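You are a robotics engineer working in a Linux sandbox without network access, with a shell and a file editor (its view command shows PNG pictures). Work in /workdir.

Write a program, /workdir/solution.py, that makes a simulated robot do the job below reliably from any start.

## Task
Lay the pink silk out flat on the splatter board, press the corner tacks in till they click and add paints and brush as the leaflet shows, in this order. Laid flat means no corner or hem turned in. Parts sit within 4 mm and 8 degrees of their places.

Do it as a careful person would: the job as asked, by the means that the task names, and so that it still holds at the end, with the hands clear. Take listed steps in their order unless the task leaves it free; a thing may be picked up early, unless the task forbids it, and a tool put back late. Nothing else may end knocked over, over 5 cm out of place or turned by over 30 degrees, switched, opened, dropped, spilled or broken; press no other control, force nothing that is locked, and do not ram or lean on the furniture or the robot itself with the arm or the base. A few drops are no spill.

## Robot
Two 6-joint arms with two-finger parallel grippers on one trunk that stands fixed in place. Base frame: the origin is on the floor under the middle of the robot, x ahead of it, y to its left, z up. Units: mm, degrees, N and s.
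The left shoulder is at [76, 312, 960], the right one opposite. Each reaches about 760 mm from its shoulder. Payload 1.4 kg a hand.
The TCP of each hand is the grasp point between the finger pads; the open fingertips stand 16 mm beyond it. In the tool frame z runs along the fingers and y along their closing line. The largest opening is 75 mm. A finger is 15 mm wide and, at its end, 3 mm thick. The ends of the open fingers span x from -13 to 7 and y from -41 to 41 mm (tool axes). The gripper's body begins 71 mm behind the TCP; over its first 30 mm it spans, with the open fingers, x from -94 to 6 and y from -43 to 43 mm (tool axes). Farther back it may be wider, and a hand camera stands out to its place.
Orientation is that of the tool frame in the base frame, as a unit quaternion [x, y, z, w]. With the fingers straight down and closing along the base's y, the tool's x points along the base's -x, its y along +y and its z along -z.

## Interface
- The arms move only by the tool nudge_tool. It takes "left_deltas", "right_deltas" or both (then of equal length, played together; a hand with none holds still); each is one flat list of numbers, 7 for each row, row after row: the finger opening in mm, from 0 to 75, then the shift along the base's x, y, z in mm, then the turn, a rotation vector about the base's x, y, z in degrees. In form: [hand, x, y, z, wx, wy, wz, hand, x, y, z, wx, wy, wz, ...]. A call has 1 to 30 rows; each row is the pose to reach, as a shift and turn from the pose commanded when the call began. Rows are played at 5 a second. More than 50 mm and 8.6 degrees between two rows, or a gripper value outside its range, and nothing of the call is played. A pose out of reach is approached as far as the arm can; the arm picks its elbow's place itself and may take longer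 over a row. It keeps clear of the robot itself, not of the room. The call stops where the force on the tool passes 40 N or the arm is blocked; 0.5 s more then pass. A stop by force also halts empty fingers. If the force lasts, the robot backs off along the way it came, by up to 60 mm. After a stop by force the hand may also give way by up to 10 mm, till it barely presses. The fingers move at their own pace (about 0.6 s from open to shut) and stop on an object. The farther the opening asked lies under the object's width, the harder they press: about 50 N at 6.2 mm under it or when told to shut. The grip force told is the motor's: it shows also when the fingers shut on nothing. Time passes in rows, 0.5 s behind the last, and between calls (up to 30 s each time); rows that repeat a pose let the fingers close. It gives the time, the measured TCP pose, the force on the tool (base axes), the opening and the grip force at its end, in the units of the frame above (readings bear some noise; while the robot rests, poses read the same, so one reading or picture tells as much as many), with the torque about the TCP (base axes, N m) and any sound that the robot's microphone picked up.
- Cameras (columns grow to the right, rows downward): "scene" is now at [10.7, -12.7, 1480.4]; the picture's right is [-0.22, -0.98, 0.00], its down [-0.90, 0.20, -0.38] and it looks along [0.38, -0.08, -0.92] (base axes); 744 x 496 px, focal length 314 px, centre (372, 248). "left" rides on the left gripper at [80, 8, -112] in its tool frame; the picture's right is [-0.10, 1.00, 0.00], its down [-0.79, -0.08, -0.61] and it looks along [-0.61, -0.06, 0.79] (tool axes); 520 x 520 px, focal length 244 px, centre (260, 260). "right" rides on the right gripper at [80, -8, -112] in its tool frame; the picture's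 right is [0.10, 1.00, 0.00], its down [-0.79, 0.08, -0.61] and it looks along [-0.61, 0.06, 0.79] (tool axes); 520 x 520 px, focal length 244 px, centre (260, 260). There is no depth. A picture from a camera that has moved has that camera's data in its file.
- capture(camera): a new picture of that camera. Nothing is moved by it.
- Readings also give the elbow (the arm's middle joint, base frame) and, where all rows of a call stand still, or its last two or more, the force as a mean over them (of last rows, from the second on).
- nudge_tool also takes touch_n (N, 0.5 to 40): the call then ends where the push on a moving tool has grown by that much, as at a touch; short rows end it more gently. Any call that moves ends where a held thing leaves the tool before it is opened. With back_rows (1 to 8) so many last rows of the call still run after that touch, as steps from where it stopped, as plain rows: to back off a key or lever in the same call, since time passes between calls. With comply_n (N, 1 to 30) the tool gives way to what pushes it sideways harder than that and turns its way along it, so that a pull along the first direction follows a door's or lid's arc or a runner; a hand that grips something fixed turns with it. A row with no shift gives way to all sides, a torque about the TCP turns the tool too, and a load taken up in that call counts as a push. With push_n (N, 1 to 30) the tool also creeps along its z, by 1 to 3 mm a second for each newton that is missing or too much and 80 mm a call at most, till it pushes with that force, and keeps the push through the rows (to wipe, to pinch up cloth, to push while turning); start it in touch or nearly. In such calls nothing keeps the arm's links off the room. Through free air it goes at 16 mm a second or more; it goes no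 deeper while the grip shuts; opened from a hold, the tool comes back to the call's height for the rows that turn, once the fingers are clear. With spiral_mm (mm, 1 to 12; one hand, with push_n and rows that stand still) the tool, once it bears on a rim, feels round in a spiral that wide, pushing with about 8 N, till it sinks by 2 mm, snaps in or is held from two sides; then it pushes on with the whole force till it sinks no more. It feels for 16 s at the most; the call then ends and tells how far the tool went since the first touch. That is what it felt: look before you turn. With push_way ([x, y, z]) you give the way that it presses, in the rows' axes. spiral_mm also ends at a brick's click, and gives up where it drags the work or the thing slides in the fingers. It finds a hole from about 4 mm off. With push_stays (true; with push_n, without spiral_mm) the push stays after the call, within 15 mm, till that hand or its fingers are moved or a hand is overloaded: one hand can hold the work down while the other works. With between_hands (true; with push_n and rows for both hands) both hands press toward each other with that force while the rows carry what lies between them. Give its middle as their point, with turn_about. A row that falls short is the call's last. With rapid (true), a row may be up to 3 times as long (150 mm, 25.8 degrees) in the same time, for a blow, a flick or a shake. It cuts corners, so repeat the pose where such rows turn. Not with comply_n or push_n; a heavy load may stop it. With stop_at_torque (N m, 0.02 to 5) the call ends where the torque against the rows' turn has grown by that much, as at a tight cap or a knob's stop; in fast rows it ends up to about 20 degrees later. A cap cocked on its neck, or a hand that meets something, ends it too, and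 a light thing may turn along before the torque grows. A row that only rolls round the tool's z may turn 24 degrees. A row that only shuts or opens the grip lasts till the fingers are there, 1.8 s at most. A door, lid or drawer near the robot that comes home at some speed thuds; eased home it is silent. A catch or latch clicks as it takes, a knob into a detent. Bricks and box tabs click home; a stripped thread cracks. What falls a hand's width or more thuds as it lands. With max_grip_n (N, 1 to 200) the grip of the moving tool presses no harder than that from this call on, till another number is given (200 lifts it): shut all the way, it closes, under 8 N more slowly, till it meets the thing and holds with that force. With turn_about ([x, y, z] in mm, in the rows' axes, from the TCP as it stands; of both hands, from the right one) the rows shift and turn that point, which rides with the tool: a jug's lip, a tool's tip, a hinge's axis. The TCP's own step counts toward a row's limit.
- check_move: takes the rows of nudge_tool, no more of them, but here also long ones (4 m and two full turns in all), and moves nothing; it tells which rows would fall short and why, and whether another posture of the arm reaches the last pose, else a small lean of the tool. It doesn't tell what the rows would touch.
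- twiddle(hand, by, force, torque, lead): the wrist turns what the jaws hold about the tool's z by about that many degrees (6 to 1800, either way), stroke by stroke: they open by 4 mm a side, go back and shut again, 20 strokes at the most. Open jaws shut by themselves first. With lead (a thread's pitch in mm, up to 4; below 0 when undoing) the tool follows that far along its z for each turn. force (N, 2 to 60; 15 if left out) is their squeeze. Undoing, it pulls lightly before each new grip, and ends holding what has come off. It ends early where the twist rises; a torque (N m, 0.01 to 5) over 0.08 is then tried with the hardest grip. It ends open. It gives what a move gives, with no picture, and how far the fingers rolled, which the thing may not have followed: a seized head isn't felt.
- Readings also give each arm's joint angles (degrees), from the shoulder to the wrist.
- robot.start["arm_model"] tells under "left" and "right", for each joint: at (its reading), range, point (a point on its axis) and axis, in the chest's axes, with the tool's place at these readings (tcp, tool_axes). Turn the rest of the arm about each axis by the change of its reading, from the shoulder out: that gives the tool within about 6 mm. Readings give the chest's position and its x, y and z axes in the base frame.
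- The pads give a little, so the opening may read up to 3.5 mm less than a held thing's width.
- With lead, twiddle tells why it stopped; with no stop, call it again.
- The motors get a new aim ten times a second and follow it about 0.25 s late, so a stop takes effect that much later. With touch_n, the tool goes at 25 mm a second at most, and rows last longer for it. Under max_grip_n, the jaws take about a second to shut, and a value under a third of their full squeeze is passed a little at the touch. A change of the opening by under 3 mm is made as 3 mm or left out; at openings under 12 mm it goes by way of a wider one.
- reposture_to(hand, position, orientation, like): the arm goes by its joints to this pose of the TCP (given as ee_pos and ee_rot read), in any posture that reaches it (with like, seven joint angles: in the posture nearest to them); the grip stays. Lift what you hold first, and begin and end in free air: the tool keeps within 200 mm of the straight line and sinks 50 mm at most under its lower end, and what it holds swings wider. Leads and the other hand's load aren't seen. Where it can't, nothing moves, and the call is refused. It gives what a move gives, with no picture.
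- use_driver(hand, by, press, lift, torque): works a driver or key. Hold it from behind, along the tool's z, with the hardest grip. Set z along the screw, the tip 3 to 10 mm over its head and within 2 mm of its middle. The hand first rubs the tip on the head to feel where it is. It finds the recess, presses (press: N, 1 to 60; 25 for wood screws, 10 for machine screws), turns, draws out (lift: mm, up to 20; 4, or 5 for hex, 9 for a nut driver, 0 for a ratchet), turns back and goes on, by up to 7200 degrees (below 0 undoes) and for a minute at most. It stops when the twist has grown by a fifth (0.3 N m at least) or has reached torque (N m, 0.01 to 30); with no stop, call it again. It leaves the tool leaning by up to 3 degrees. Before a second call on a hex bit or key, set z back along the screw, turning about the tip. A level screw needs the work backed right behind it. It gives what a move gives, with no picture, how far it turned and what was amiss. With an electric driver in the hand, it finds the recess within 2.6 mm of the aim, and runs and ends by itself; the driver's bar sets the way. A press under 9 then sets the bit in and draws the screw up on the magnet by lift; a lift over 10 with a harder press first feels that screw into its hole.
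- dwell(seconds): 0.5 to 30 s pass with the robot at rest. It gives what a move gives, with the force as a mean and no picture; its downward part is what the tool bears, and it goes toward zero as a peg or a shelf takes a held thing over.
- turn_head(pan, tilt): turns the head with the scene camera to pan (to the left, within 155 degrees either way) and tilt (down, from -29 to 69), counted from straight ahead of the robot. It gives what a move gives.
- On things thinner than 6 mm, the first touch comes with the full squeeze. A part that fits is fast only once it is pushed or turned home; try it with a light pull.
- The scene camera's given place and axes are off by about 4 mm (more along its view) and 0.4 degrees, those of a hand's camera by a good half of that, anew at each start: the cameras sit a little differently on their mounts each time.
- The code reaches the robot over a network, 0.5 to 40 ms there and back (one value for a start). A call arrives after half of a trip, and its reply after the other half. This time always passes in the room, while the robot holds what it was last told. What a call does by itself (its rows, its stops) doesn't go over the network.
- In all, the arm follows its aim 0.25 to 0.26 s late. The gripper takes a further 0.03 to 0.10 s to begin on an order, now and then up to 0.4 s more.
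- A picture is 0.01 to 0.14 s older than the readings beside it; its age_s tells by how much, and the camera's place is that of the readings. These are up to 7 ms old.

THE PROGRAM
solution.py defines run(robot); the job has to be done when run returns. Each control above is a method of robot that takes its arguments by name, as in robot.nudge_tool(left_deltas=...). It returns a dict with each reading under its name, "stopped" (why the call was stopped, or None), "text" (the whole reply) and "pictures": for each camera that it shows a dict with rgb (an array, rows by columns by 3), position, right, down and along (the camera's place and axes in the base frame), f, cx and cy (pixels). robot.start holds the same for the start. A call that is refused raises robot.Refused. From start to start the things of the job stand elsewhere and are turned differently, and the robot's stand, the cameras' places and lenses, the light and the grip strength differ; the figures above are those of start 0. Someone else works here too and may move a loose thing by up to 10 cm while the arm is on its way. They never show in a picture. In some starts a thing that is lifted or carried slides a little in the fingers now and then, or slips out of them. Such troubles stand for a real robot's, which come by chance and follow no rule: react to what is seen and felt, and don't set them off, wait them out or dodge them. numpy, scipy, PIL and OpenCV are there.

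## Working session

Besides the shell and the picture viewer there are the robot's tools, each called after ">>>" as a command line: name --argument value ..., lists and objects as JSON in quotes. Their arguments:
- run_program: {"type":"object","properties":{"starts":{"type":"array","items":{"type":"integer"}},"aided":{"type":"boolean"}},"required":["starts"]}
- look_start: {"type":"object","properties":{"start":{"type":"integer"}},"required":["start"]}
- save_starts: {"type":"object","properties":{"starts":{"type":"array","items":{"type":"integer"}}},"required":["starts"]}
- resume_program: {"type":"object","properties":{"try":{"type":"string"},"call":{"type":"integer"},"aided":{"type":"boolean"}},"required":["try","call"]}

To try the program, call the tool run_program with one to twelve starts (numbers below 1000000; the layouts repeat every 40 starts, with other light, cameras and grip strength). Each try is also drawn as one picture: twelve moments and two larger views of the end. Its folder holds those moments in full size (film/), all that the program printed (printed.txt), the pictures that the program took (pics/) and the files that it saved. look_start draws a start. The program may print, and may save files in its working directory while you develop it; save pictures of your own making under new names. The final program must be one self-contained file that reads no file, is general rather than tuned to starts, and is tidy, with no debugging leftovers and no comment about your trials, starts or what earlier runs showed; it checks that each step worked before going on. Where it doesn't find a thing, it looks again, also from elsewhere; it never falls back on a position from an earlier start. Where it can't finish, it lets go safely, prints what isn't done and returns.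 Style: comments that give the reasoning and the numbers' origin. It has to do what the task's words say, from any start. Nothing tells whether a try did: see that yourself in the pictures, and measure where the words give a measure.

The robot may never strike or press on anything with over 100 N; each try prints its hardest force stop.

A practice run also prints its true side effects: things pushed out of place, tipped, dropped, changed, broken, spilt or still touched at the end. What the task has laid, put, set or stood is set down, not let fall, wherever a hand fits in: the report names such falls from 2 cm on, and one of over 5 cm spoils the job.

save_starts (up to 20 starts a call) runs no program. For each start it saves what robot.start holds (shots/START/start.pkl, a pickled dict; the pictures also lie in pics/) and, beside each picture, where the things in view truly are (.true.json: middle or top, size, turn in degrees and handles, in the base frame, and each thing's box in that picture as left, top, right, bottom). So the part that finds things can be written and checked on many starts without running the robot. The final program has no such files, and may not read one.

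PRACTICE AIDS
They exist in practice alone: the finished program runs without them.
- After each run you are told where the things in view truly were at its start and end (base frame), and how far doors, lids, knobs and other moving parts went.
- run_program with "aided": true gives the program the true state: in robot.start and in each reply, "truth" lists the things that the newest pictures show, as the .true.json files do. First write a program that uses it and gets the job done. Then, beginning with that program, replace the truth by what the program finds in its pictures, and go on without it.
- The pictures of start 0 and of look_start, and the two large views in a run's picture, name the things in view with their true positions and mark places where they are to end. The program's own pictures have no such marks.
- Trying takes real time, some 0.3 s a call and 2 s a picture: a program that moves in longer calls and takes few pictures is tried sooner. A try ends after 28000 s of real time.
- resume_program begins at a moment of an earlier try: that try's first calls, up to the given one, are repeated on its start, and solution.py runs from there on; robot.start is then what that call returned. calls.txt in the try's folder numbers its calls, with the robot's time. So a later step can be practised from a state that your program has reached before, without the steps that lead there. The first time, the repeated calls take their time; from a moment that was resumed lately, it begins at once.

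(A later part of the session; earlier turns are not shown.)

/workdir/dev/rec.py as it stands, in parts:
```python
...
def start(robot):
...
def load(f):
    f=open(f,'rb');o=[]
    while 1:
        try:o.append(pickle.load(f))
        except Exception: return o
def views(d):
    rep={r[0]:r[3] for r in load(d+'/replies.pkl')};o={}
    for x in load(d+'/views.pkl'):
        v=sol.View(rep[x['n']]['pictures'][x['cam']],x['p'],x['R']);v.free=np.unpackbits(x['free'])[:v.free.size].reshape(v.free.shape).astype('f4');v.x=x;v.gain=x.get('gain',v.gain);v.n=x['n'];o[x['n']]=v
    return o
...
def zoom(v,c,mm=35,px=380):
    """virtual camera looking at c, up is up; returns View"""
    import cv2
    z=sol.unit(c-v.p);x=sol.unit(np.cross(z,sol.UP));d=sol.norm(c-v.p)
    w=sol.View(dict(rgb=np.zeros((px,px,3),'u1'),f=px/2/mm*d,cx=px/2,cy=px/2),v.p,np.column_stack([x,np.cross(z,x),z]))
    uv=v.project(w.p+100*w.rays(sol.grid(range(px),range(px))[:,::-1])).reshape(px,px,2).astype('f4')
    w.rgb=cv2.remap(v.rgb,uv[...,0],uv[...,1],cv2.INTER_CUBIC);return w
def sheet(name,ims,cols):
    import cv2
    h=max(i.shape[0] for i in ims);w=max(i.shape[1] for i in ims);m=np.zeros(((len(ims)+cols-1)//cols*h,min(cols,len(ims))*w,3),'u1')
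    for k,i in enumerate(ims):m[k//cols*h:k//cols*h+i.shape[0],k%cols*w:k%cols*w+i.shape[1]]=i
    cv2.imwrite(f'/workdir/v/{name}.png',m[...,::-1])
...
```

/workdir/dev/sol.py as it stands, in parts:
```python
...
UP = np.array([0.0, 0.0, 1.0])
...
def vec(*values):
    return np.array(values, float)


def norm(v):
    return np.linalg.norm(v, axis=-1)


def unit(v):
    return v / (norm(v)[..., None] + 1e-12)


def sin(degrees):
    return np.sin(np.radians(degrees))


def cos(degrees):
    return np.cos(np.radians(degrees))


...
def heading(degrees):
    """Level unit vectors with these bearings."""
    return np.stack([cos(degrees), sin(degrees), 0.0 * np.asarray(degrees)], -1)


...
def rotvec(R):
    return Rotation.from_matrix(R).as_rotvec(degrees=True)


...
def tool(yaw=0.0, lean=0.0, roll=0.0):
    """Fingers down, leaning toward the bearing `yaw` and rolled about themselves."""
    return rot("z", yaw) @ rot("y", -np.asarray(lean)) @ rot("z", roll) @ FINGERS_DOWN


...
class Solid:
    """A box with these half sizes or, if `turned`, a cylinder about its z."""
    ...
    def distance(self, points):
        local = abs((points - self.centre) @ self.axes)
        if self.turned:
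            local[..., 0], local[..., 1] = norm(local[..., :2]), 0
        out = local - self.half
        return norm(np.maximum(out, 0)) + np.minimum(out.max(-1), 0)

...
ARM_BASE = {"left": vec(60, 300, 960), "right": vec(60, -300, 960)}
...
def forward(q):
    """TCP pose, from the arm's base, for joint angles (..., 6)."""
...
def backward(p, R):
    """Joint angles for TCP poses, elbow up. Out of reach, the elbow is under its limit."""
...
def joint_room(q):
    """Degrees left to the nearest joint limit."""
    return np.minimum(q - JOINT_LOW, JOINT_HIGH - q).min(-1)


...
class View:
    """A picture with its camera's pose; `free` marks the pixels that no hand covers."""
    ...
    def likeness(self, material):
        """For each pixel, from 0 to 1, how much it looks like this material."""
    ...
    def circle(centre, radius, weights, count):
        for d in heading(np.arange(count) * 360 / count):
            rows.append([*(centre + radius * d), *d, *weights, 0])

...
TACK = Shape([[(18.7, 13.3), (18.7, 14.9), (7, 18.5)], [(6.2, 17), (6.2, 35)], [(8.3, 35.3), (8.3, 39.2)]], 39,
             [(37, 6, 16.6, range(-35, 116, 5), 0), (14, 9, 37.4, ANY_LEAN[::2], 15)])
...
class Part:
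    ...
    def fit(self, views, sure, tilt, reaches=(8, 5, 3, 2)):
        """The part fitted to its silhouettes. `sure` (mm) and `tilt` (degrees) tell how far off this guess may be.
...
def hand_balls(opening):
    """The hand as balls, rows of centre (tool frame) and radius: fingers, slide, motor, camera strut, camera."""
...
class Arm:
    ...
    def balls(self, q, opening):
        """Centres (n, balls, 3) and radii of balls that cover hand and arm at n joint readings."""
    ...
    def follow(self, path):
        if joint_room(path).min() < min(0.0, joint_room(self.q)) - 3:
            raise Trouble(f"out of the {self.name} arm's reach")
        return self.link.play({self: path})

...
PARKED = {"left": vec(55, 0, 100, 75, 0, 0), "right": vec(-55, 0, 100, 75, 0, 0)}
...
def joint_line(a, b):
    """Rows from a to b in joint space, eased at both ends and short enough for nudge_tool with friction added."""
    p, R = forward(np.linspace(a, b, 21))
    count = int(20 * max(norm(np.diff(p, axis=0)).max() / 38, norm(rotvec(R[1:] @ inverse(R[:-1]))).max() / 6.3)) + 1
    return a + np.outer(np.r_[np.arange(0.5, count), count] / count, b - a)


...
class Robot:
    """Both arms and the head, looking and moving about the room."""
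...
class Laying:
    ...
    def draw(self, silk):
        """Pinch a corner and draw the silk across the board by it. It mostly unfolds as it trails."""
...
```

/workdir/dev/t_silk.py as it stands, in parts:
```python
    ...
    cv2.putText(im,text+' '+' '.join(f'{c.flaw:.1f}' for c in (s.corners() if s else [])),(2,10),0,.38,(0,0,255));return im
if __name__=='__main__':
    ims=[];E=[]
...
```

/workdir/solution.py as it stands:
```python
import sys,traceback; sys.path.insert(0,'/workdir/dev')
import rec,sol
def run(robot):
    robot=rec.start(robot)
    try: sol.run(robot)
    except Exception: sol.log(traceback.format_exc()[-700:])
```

View /workdir/v/a.png

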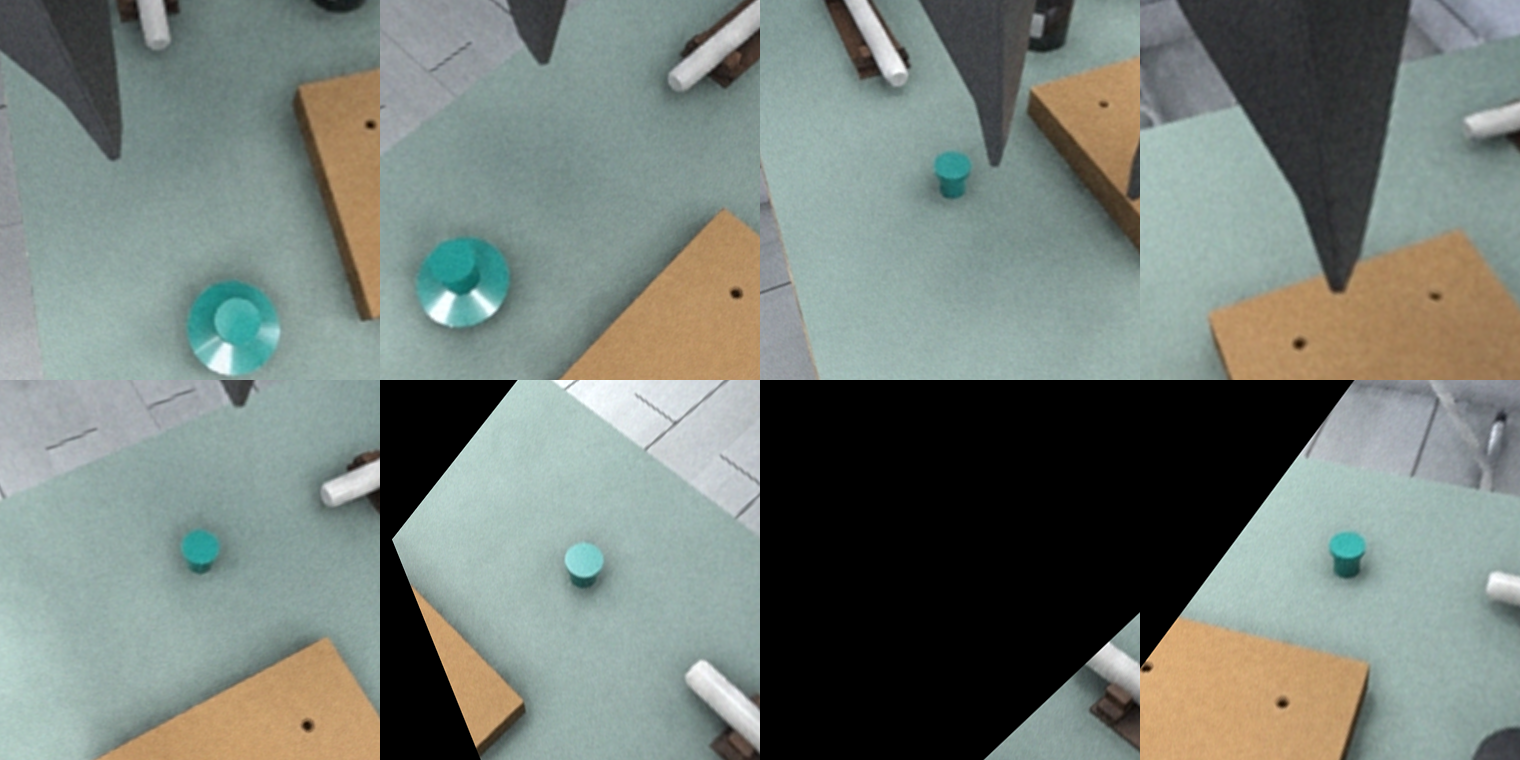

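```bash
cd /workdir
cat > dev/exp_guard.py <<'E'
import sys,traceback,pickle; sys.path.insert(0,'/workdir/dev')
import sol,numpy as np
from sol import *
def unwrap(w):
    o=[np.zeros(3)]
    for v in w: o.append(min((v,v-360*unit(v)),key=lambda u:norm(u-o[-1])))
    return np.array(o[1:])
def run(robot):
    rb=Robot(robot);rng=np.random.default_rng(int(robot.start['left_ee_pos'][0]*10));out=[]
    for arm in rb.arms: arm.follow(joint_line(arm.q,PARKED[arm.name]))
    try:
      while len(out)<700:
        arm=rb.arms[rng.random()<.4]
        p=vec(rng.uniform(120,230),rng.uniform(-100,560),rng.uniform(745,800))
        R=tool(rng.uniform(0,360),rng.uniform(0,55),rng.uniform(0,360))
        a=rng.uniform(0,90);d=vec(cos(a),0,sin(a))*170
        q=backward(p+np.outer([1,.5,0],d)-ARM_BASE[arm.name],R)
        if joint_room(q).min()<1: continue
        mid=np.r_[q[0,0],PARKED[arm.name][1:5],q[0,5]]
        Q=np.vstack([np.linspace(arm.command,mid,6),np.linspace(mid,q[0],5)[1:],q[2]])
        P,RR=forward(Q)
        rows=np.c_[[36.]*(len(Q)-1),P[1:]-P[0],unwrap(rotvec(RR[1:]@RR[0].T))].ravel().tolist()
        try: t=robot.check_move(**{arm.name+'_deltas':rows})['text']
        except robot.Refused as e: t='refused '+str(e)
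        out.append((arm.name,p,R,d,t))
    except Exception: print(traceback.format_exc()[-500:])
    pickle.dump(out,open('guard.pkl','wb'));print(len(out))
E
cp dev/exp_guard.py solution.py
```

```text
(no output)
```

>>> run_program --starts '[33,8]' --aided true

```text
start 33: the program ran to its end; ended at 21 s after 702 calls; force stops 0; side effects: none; picture: runs/027_start33/film.png
truly, at the start (base frame, mm): pink silk middle [363.0, -391.0, 757.0], its own corners [[389.0, -329.0, 740.0], [402.0, -459.0, 740.0], [293.0, -491.0, 740.0], [297.0, -278.0, 742.0]], 43% lying open; splatter board top [400.0, -90.0, 760.0], turned -90.0 degrees; red paint pot middle [445.0, 275.0, 760.0], turned 114.0 degrees; blue paint pot middle [430.0, 203.0, 760.0], turned 61.0 degrees; black paint pot middle [335.0, 418.0, 760.0], turned -169.0 degrees; yellow paint pot middle [526.0, 306.0, 760.0], turned -96.0 degrees; white splatter brush middle [474.0, 384.0, 754.0], turned -95.0 degrees; silk tack middle [233.0, 358.0, 759.0], turned -2.0 degrees; silk tack middle [337.0, 164.0, 757.0], turned 26.0 degrees; silk tack middle [490.0, 163.0, 757.0], turned -168.0 degrees; silk tack middle [209.0, 279.0, 759.0], turned -78.0 degrees; tack block middle [290.0, 255.0, 749.0], turned -90.0 degrees; brush rest middle [468.0, 385.0, 747.0], turned -95.0 degrees
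truly, at the end (base frame, mm): pink silk middle [363.0, -391.0, 757.0], its own corners [[389.0, -329.0, 740.0], [402.0, -459.0, 740.0], [293.0, -491.0, 740.0], [297.0, -278.0, 742.0]], 43% lying open; splatter board top [400.0, -90.0, 760.0], turned -90.0 degrees; red paint pot middle [445.0, 275.0, 760.0], turned 114.0 degrees; blue paint pot middle [430.0, 203.0, 760.0], turned 61.0 degrees; black paint pot middle [335.0, 418.0, 760.0], turned -169.0 degrees; yellow paint pot middle [526.0, 306.0, 760.0], turned -96.0 degrees; white splatter brush middle [474.0, 384.0, 754.0], turned -95.0 degrees; silk tack middle [233.0, 358.0, 759.0], turned -2.0 degrees; silk tack middle [337.0, 164.0, 757.0], turned 26.0 degrees; silk tack middle [490.0, 163.0, 757.0], turned -168.0 degrees; silk tack middle [209.0, 279.0, 759.0], turned -78.0 degrees; tack block middle [290.0, 255.0, 749.0], turned -90.0 degrees; brush rest middle [468.0, 385.0, 747.0], turned -95.0 degrees
700

start 8: the program ran to its end; ended at 24 s after 702 calls; force stops 0; side effects: none; picture: runs/027_start8/film.png
truly, at the start (base frame, mm): pink silk middle [363.0, -341.0, 757.0], its own corners [[389.0, -279.0, 740.0], [402.0, -409.0, 740.0], [293.0, -441.0, 740.0], [297.0, -228.0, 742.0]], 43% lying open; splatter board top [400.0, -40.0, 760.0], turned -90.0 degrees; red paint pot middle [242.0, 426.0, 760.0], turned -167.0 degrees; blue paint pot middle [504.0, 349.0, 760.0], turned 61.0 degrees; black paint pot middle [430.0, 283.0, 760.0], turned 164.0 degrees; yellow paint pot middle [558.0, 220.0, 760.0], turned -23.0 degrees; white splatter brush middle [403.0, 418.0, 754.0], turned -89.0 degrees; silk tack middle [354.0, 213.0, 757.0], turned -54.0 degrees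; silk tack middle [408.0, 357.0, 759.0], turned -134.0 degrees; silk tack middle [227.0, 365.0, 756.0], turned -20.0 degrees; silk tack middle [482.0, 477.0, 759.0], turned -93.0 degrees; tack block middle [290.0, 313.0, 749.0], turned -96.0 degrees; brush rest middle [397.0, 419.0, 747.0], turned -89.0 degrees
truly, at the end (base frame, mm): pink silk middle [363.0, -341.0, 757.0], its own corners [[389.0, -279.0, 740.0], [402.0, -409.0, 740.0], [293.0, -441.0, 740.0], [297.0, -228.0, 742.0]], 43% lying open; splatter board top [400.0, -40.0, 760.0], turned -90.0 degrees; red paint pot middle [242.0, 426.0, 760.0], turned -167.0 degrees; blue paint pot middle [504.0, 349.0, 760.0], turned 61.0 degrees; black paint pot middle [430.0, 283.0, 760.0], turned 164.0 degrees; yellow paint pot middle [558.0, 220.0, 760.0], turned -23.0 degrees; white splatter brush middle [403.0, 418.0, 754.0], turned -89.0 degrees; silk tack middle [354.0, 213.0, 757.0], turned -54.0 degrees; silk tack middle [408.0, 357.0, 759.0], turned -134.0 degrees; silk tack middle [227.0, 365.0, 756.0], turned -20.0 degrees; silk tack middle [482.0, 477.0, 759.0], turned -93.0 degrees; tack block middle [290.0, 313.0, 749.0], turned -96.0 degrees; brush rest middle [397.0, 419.0, 747.0], turned -89.0 degrees
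700
```

```bash
cd /workdir; cat > dev/guard.py <<'E'
import sys,pickle,re,collections; sys.path.insert(0,'/workdir/dev')
import numpy as np
from sol import *
np.set_printoptions(precision=1,suppress=True,linewidth=200)
D=sum([pickle.load(open(f'/workdir/runs/027_start{k}/guard.pkl','rb')) for k in (33,8)],[])
OK=[];BD=[]
for a,p,R,d,t in D:
    if t.startswith('every'): OK.append((a,p,R))
    m=re.search(r"short: row 10 \(row 10: the arm would meet the robot's body; short by ([0-9.]+) mm and ([0-9.]+)",t)
    if m: BD.append((a,p+unit(d)*float(m[1]),R,unit(d),float(m[1])))
if __name__=='__main__':
    c=collections.Counter(re.sub(r'; short.*','',t) for *_,t in D)
    for k,v in c.most_common(14):print(v,k)
    print(len(OK),len(BD),sorted(set(b[4] for b in BD))[:30])
E
python3 dev/guard.py
```

```text
824 left hand would fall short: row 10 (row 10: the arm would meet the robot's body
287 every row is in reach
260 right hand would fall short: row 10 (row 10: the arm would meet the robot's body
13 left hand would fall short: row 9, 10 (row 9: the arm would meet the robot's body
6 right hand would fall short: row 9, 10 (row 9: the arm would meet the robot's body
2 left hand would fall short: row 5, 6, 7, 8, 9, 10 (row 5: the arm would meet the robot's body
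2 right hand would fall short: row 10 (row 10: the arm would meet the other arm
1 right hand would fall short: row 5, 6, 7, 8, 9, 10 (row 5: the arm would meet the robot's body
1 left hand would fall short: row 8, 9, 10 (row 8: the arm would meet the robot's body
1 right hand would fall short: row 8, 9, 10 (row 8: the arm would meet the other arm
1 right hand would fall short: row 7, 8, 9, 10 (row 7: the arm would meet the robot's body
1 left hand would fall short: row 5, 6, 10 (row 5: the arm would meet the robot's body
1 right hand would fall short: row 5, 6, 10 (row 5: the arm would meet the robot's body
287 1084 [4.0, 5.0, 7.0, 8.0, 9.0, 10.0, 11.0, 12.0, 13.0, 14.0, 15.0, 16.0, 17.0, 18.0, 19.0, 20.0, 21.0, 22.0, 23.0, 24.0, 25.0, 26.0, 27.0, 28.0, 29.0, 30.0, 31.0, 32.0, 33.0, 34.0]
```

```bash
cd /workdir; cat > /tmp/g.py <<'E'
import sys; sys.path.insert(0,'/workdir/dev')
from guard import *
class L: 
    reply={f'{h}_joint angles':[0,0,0,90,0,90,0] for h in HANDS}; reply.update({f'{h}_ee_pos':ARM_BASE[h]+forward(vec(0,0,90,0,0,0))[0] for h in HANDS})
A={h:Arm(L,h) for h in HANDS}
for a in A.values():a.errors*=0
plate=Solid((0,0,830),(160,428,40))
def dist(a,p,R):
    q=backward(p-ARM_BASE[a],R);(c,),r=A[a].balls(q[None],36.);d=plate.distance(c)-r;return d,c
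H=hand_balls(36.)
rows=[]
for a,p,R,d,s in BD:
    ds,c=dist(a,p,R);k=ds.argmin();rows.append((ds.min(),k,*c[k],s))
rows=np.array(rows)
print(np.percentile(rows[:,0],[0,1,5,25,50,75,95,99,100]))
for k in np.unique(rows[:,1]).astype(int):
    m=rows[:,1]==k
    if m.sum()>8: print(k,H[k] if k<len(H) else 'link',m.sum(),np.percentile(rows[m,0],[0,10,50,90,100]))
print('ok',np.percentile([dist(*o)[0].min() for o in OK],[0,1,5,25,50]))
img=np.full((700,1500,3),255,'u1')
for d,k,x,y,z,s in rows:
    col=tuple(int(v) for v in cv2.applyColorMap(np.uint8([[np.clip(d*3,0,255)]]),cv2.COLORMAP_JET)[0,0])
    cv2.circle(img,(int(x*2-50),int(700-(z-730)*2)),2,col,-1);cv2.circle(img,(int(700+y),int(700-(z-730)*2)),2,col,-1)
cv2.imwrite('/workdir/v/a.png',img)
E
python3 /tmp/g.py
```

```text
[-28.1 -25.6 -22.4  -3.3   9.4  17.7  24.   32.8  63.8]
0 [ -8.3 -19.9  14.3   2.1] 27 [-17.7 -12.9  -1.1  22.6  45.2]
1 [-8.3 19.9 14.3  2.1] 24 [-15.1 -11.4  -0.1  31.1  63.8]
4 [  5.1 -19.9  14.3   2.1] 84 [-19.2  -9.9   9.3  20.9  24.5]
5 [ 5.1 19.9 14.3  2.1] 64 [-24.1  -7.   13.   23.5  53.1]
16 [  4.  -21.    3.    3.2] 13 [ 0.2  3.3  8.1 15.6 17.2]
22 [  3.3 -21.7  -5.    4.1] 10 [ 6.2  9.7 14.3 21.7 24.4]
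24 [-26.6 -22.6 -15.    5.1] 20 [-5.1 -1.4 12.3 19.  21.8]
30 [-34.8 -23.8 -28.    6.4] 10 [-7.4 -2.8  9.8 25.3 26.5]
36 [  1.2 -23.8 -28.    6.4] 14 [ 4.7  6.4 13.  19.5 21.3]
37 [  1.2  23.8 -28.    6.4] 9 [10.7 11.2 16.5 20.2 21.1]
38 [-50.  -25.3 -42.    8.1] 19 [-4.9 -2.7  6.2 12.8 17.6]
39 [-50.   25.3 -42.    8.1] 23 [-13.1  -4.    6.9  16.8  20.2]
44 [ -0.3 -25.3 -42.    8.1] 13 [ 7.3  8.7 18.4 22.4 28.1]
45 [ -0.3  25.3 -42.    8.1] 12 [ 8.6 10.9 21.2 24.1 51.5]
46 [-68.7 -27.1 -58.   10. ] 32 [-4.2  0.3 12.7 19.3 22.2]
47 [-68.7  27.1 -58.   10. ] 35 [-5.6  1.7 11.1 18.8 26.3]
52 [ -2.1 -27.1 -58.   10. ] 10 [ 7.9 11.7 18.9 23.6 25.8]
53 [ -2.1  27.1 -58.   10. ] 10 [ 7.6 12.3 19.9 24.6 26. ]
54 [-78. -30. -87.  22.] 92 [-7.3  1.8 14.5 23.7 29.5]
56 [-78.  30. -87.  22.] 56 [-9.1 -2.8 14.4 23.4 29.2]
59 [-44.  30. -87.  22.] 10 [14.6 15.  16.4 25.  27.5]
60 [-10. -30. -87.  22.] 72 [-1.   4.7 17.8 23.9 27. ]
62 [-10.  30. -87.  22.] 55 [-11.2   2.6  15.7  23.6  26.2]
66 [  86.    0. -120.   26.] 256 [-28.1 -24.  -11.    9.8  21.2]
67 link 13 [-23.3 -21.8 -11.2   4.9   8.6]
ok [-24.8 -23.  -16.4   3.2  21.6]
```

View /workdir/v/a.png

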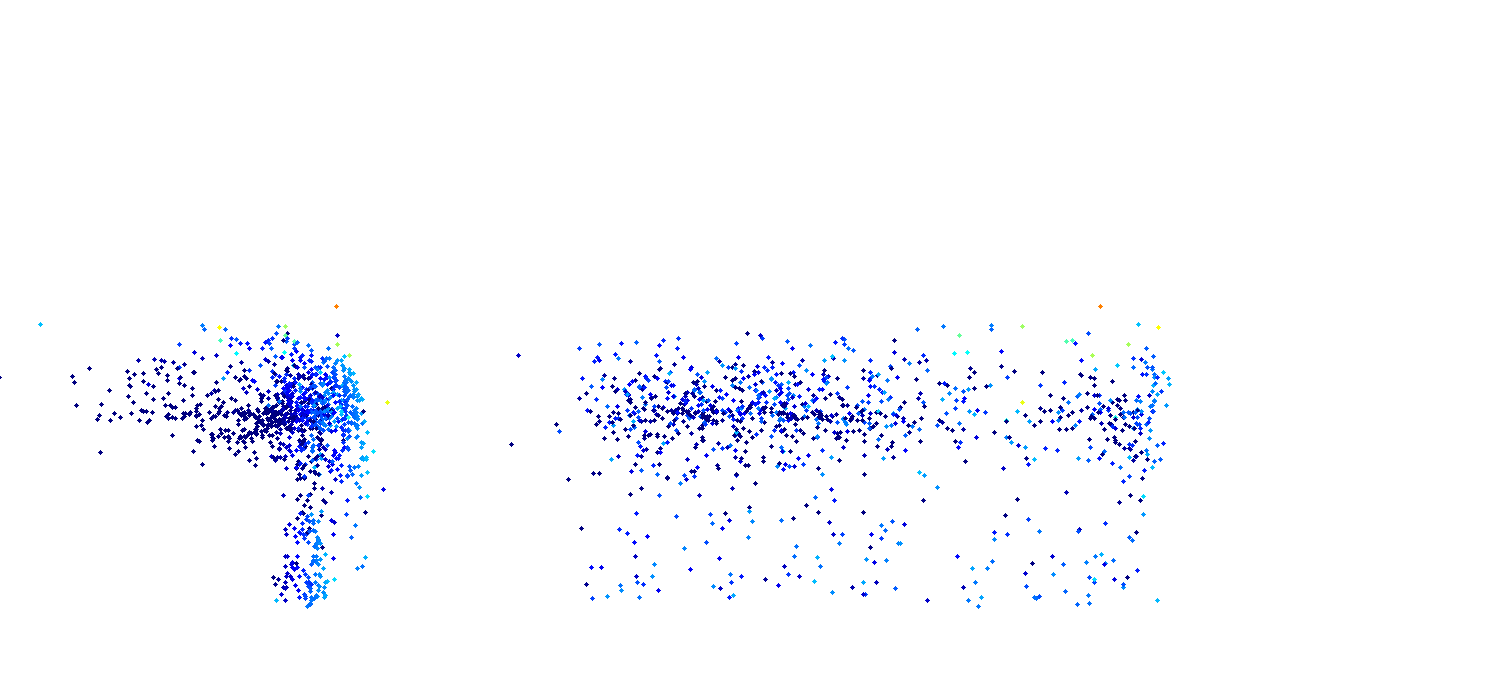

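```bash
cd /workdir; cat >> /tmp/g.py <<'E'
print('----')
nh=len(H)
G=dict(finger=np.arange(nh-13),slide=np.arange(nh-13,nh-4),motor=[nh-4],strut=[nh-3,nh-2],cam=[nh-1],link=np.arange(nh,nh+7))
ok=np.array([dist(*o)[0] for o in OK])
for g,i in G.items(): print(g,np.sort(ok[:,i].min(1))[:12])
bad=[(a,p,R) for a,p,R,d,t in D if 'robot\'s body' in t and 'row 10:' in t]
b=np.array([dist(*o)[0] for o in bad]);i=np.arange(nh-3)
o=np.argsort(-b[:,i].min(1))[:25]
for k in o: print([round(b[k,i].min()) for i in G.values()],bad[k][1],dist(*bad[k])[1][b[k].argmin()])
print('ok')
for k in np.argsort(ok[:,:nh-3].min(1))[:14]: print([round(ok[k,i].min()) for i in G.values()],OK[k][1],dist(*OK[k])[1][ok[k,:nh-3].argmin()])
E
python3 /tmp/g.py | sed -n '/----/,$p'
```

```text
----
finger [ 7.5  9.2 10.9 12.  12.6 12.7 13.8 15.1 15.7 16.7 16.9 18.1]
slide [ 5.8  7.5  8.6  9.8 12.4 12.5 13.4 13.4 15.  15.1 15.4 16. ]
motor [23.1 25.4 32.9 33.3 37.1 37.6 38.1 38.2 38.3 39.  39.8 39.9]
strut [-15.2 -13.  -12.9 -11.5  -4.4  -3.5  -1.7  -1.6  -0.4  -0.2   0.6   1.8]
cam [-24.8 -24.3 -24.1 -22.8 -22.8 -22.6 -21.7 -21.3 -20.6 -20.2 -20.1 -19.3]
link [ 9.4 18.7 24.2 27.3 27.4 39.2 41.3 41.6 42.3 42.5 42.6 44.9]
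[94, 79, 81, 27, -14, 65] [194.9 557.3 753.8] [144.  440.1 827.7]
[86, 74, 90, 32, -3, 88] [190.1 530.7 765.9] [182.9 414.2 856.2]
[93, 74, 81, 19, -30, 76] [162.6 552.7 783.3] [155.  423.8 854.9]
[93, 71, 74, 21, -18, 65] [189.3 557.1 780.8] [167.8 419.5 829.8]
[71, 69, 89, 24, -25, 86] [229.  495.6 756.1] [160.5 425.2 866.3]
[65, 67, 90, 24, -28, 86] [228.1  43.3 746. ] [157.9 102.4 861.6]
[80, 64, 70, 15, -12, 62] [152.9 540.6 762.3] [173.7 415.5 838. ]
[70, 60, 73, 8, -33, 71] [190.1 528.3 778.8] [146.1 415.4 863.3]
[67, 58, 80, 21, -30, 66] [161.3 517.1 765.8] [ 91.5 424.3 857. ]
[59, 55, 74, 9, -27, 73] [228.1  17.  748.7] [142.4  13.2 868.8]
[51, 57, 93, 40, -7, 93] [224.9 433.  759.3] [179.4 305.3 817.8]
[53, 49, 79, 20, -29, 76] [227.6 351.8 750.1] [156.8 265.1 846.5]
[54, 49, 78, 19, -23, 54] [229.4 142.6 767. ] [155.2  71.8 873.1]
[48, 45, 75, 16, -16, 68] [220.7 295.7 768.3] [152.  363.3 880.1]
[53, 40, 49, -13, -39, 41] [171.1 507.2 783.9] [119.7 389.6 856.8]
[48, 40, 53, -10, -40, 45] [223.6 286.5 768.1] [123.1 350.  855.7]
[42, 40, 66, 3, -36, 65] [213.3 236.1 755.1] [137.7 306.6 860.5]
[43, 37, 55, -8, -20, 53] [153.6 483.3 746.6] [166.2 391.5 861.6]
[43, 37, 59, -4, -29, 59] [219.1 202.9 750.9] [130.1 180.2 866.5]
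[39, 37, 64, 16, -20, 69] [212.1 424.  749.6] [111.3 433.9 857. ]
[36, 37, 73, 34, -6, 72] [214.5 309.7 758.7] [179.8 170.6 793.8]
[35, 42, 72, 13, -24, 80] [220.6 442.2 757.9] [129.8 419.9 872.1]
[38, 35, 66, 10, -34, 70] [213.3 331.2 764.4] [147.1 420.4 861.6]
[53, 34, 44, -1, -44, 31] [161.4 524.9 766. ] [ 82.4 407.4 807.6]
[43, 32, 42, -20, -49, 39] [225.8  94.3 750.8] [114.   83.1 846.5]
ok
[21, 6, 25, 13, 4, 9] [223.1 265.7 763.2] [187.8 192.6 807.7]
[7, 28, 63, 19, 19, 75] [172.2 201.1 771.3] [172.  223.7 786.5]
[11, 7, 40, 20, 15, 56] [181.4 439.2 782.6] [189.5 404.7 868.1]
[41, 9, 23, 25, 22, 19] [136.3 534.6 755.3] [161.6 458.6 801.6]
[9, 21, 58, 19, 20, 68] [179.9  73.4 773.3] [173.7  50.2 786.2]
[21, 10, 43, 9, -15, 59] [213.7 -18.7 798.2] [188.2 -39.5 884.7]
[12, 27, 63, 37, 37, 80] [183.5 429.6 796.9] [174.1 411.8 786.2]
[20, 12, 39, 27, 36, 41] [200.8 452.8 750. ] [194.4 423.9 837.7]
[27, 13, 38, 22, 32, 45] [223.1 469.4 786.9] [194.5 416.3 857.2]
[13, 45, 83, 45, 23, 103] [130.4 433.3 760.9] [160.  444.1 779.9]
[13, 22, 49, 7, 6, 59] [175.4 362.6 767.2] [177.1 383.  785.2]
[14, 13, 47, 27, 19, 65] [182.8 -36.  791.2] [194.6 -67.2 877.6]
[21, 13, 46, 12, -4, 62] [198.2 440.7 786.9] [184.5 452.3 877.7]
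[16, 15, 45, 1, -5, 53] [187.5 249.9 762.1] [197.  286.7 846.5]
```

```bash
cd /workdir; cat >> /tmp/g.py <<'E'
print('=====')
from scipy.optimize import minimize
S=[(o,1) for o in OK]+[(o,-1) for o in bad]
C=np.array([dist(*o)[1] for o,_ in S]);y=np.array([s for _,s in S]);r=np.r_[H[:,3],[48]*7]
def sc(x):
    pl=Solid((0,0,(x[2]+x[3])/2),(x[0],x[1],(x[3]-x[2])/2));d=pl.distance(C)-r
    return np.min([d[:,G['finger']].min(1)-x[4],d[:,np.r_[G['slide'],G['motor']]].min(1)-x[5],d[:,G['cam']].min(1)-x[6],d[:,G['link']].min(1)-x[7]],0)
f=lambda x:np.logaddexp(0,-y*sc(x)/2).sum()
for x0 in ([160,428,790,870,15,15,-20,5],[140,410,800,860,35,35,0,25]):
    res=minimize(f,x0,method='Nelder-Mead',options=dict(maxfev=1500,initial_simplex=np.vstack([x0,x0+8*np.eye(8)])));s=sc(res.x)
    print(res.x,res.fun,(y*s<0).sum(),np.sort(s[y<0])[-12:],np.sort(s[y>0])[:12])
m=b[:,nh-1]>0
print(np.sort(b[m][:,:nh-3].min(1))[-25:])
E
python3 /tmp/g.py | sed -n '/=====/,$p'; cat dev/t_plan.py
```

```text
=====
[172.3 436.7 790.8 862.6   7.6   4.1 -17.1   4.6] 113.62761365072647 49 [2.6 2.9 3.3 3.6 3.7 4.  4.6 4.8 5.1 5.3 8.6 9.9] [-10.7  -9.   -8.3  -8.   -7.1  -6.4  -5.9  -4.3  -4.1  -4.1  -4.   -3.9]
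[155.2 423.3 810.9 841.9  28.7  19.4   3.8  20.2] 115.27503186018986 49 [ 2.4  2.6  2.8  2.8  3.8  4.1  4.2  4.4  4.8  6.   8.4 12.4] [-12.9  -9.2  -9.   -8.8  -8.7  -7.3  -6.8  -6.6  -4.4  -3.9  -3.4  -3.2]
[14.7 14.7 14.7 14.8 15.2 15.2 16.  17.1 17.3 17.9 18.5 19.2 19.2 19.3 19.8 20.1 20.2 20.3 20.3 20.4 20.9 21.7 22.2 22.7 28.4]
import sys,time;sys.path.insert(0,'/workdir/dev')
import rec,sol,pickle,cv2
from sol import *
class L:pass
def make(k,v):
    B,T=rec.LAY[k];l=L();l.reply=pickle.load(open(f'/workdir/shots/{k}/start.pkl','rb'))
    arms=[Arm(l,n) for n in HANDS]
    for a in arms:a.base=a.base-B
    room=Room(arms);room.mask(v);room.chart([v])
    for a in arms:a.q=PARKED[a.name]
    rng=np.random.default_rng(k)
    for t in T:
        n=t['name']
        if 'centre' not in t:continue
        c=vec(*t['centre'])-B
        if 'pot' in n:room.loose.append(Part(POT,n.split()[0],c-20*UP))
        if n=='silk tack':ax=sin(t['tilt'])*heading(-89 if t['tilt']>90 else 92 if c[1]<275 else 175)+cos(t['tilt'])*UP;room.loose.append(Part(TACK,'teal',c-19.5*ax,ax))
        if 'white' in n:ax=heading(t['yaw']+90);room.loose.append(Part(BRUSH,'white',c-81*ax,ax));room.note_rest(room.loose[-1])
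        if 'block' in n:room.seen=room.block;room.block=[Solid(c,(55,55,9),rot('z',t['yaw']))]
    return room
if __name__=='__main__':
  ims=[]
  for k,v in rec.scenes([int(a) for a in sys.argv[1:]] or range(40)):
    room=make(k,v);s='';t0=time.time();H=[(1,-1),(-1,-1),(1,1),(-1,1)]
    ims.append(np.uint8(np.dstack([(room.to_leaflet==0)*255,np.clip(room.bare*5+80*(room.bare>0),0,255),(room.seen[0].distance(WORK_AREA.points)<0)*255 if room.seen else 0*room.bare]))[::-1,::-1][::2,::2])
    room.to_leaflet=np.float32(Solid((400,40,0),(215,210,500)).distance(WORK_AREA.points))
    for part in sorted(room.loose,key=lambda p:([TACK,POT,BRUSH].index(p.shape),p.foot[0])):
        goal=part.at(HOLES[H.pop(0)]-12*UP if part.shape is TACK else WELLS[part.colour]-10*UP if part.shape is POT else HOLDER-25*UP)
        s+=' |'+part.colour[:3]
        X=WORK_AREA.points;room.bare=WORK_AREA.depth((X[...,2]<0)&(X[...,0]>-212)&(X[...,1]<525)&(room.to_leaflet>0)&(np.min([o.distance(X+5*UP) for o in room.block+room.rest+[p.solid() for p in room.loose]],0)>5))
        for leg in range(3):
            c,_,arm,held,to=room.plan(part,goal)
            if c==np.inf:s+=' XXXX';break
            s+=f' {arm.name[0]}{atan2(-held.axis[0],-held.axis[2]):.0f}'+(f'({c:.0f})' if leg==0 else '')
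            room.loose.remove(part);part=to;room.loose.append(part)
            if to is goal:break
        room.loose.remove(part);room.placed.append(goal)
    print(k,f'{time.time()-t0:.0f}s',s,flush=True)
  rec.sheet('b',ims,10)
```

```bash
cd /workdir; cat > /tmp/g.py <<'E'
import sys; sys.path.insert(0,'/workdir/dev')
import rec,sol,numpy as np
from sol import *
ims=[]
for run,ns,c,ax in (('026_start30',(376,381),vec(-90,260,-4),sin(35)*heading(86)+cos(35)*UP),('026_start17',(216,221),vec(-119,261,-1),UP)):
    V=rec.views('/workdir/runs/'+run);t=Part(TACK,'teal',c-19.5*ax,ax)
    for n in ns:
        v=V[n];f=t.fit([v],(8,8,1),2);print(n,v.gain,v.x['board'],v.x['local'],f.quality,f.centre-c)
        w=rec.zoom(v,c,35,380);import copy;v2=copy.copy(v);v2.rgb=np.uint8(np.dstack([v.likeness('teal')*255]*2+[v.free*120]))
        ims+=[cv2.resize(v.rgb,(380,380)),rec.draw(v,t,35,380),rec.draw(v,f,35,380),rec.zoom(v2,c,35,380).rgb]
rec.sheet('a',ims,4)
E
python3 /tmp/g.py
```

```text
376 [1.4 1.3 1.4] True [-0.1 -0.1  0.1] 0.6436781609195402 [-0.1  1.   0.4]
381 [1.4 1.3 1.3] True [ 0.3  0.2 -0.2] 0.391304347826087 [0.  0.8 0.6]
216 [0.8 0.8 0.8] True [-0.3 -0.1 -0.3] 0.7281553398058253 [ 0.2  1.7 -0.4]
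221 [0.8 0.7 0.8] True [ 0.2 -0.4 -0.2] 0.5142857142857142 [ 0.3  4.4 -0.3]
```

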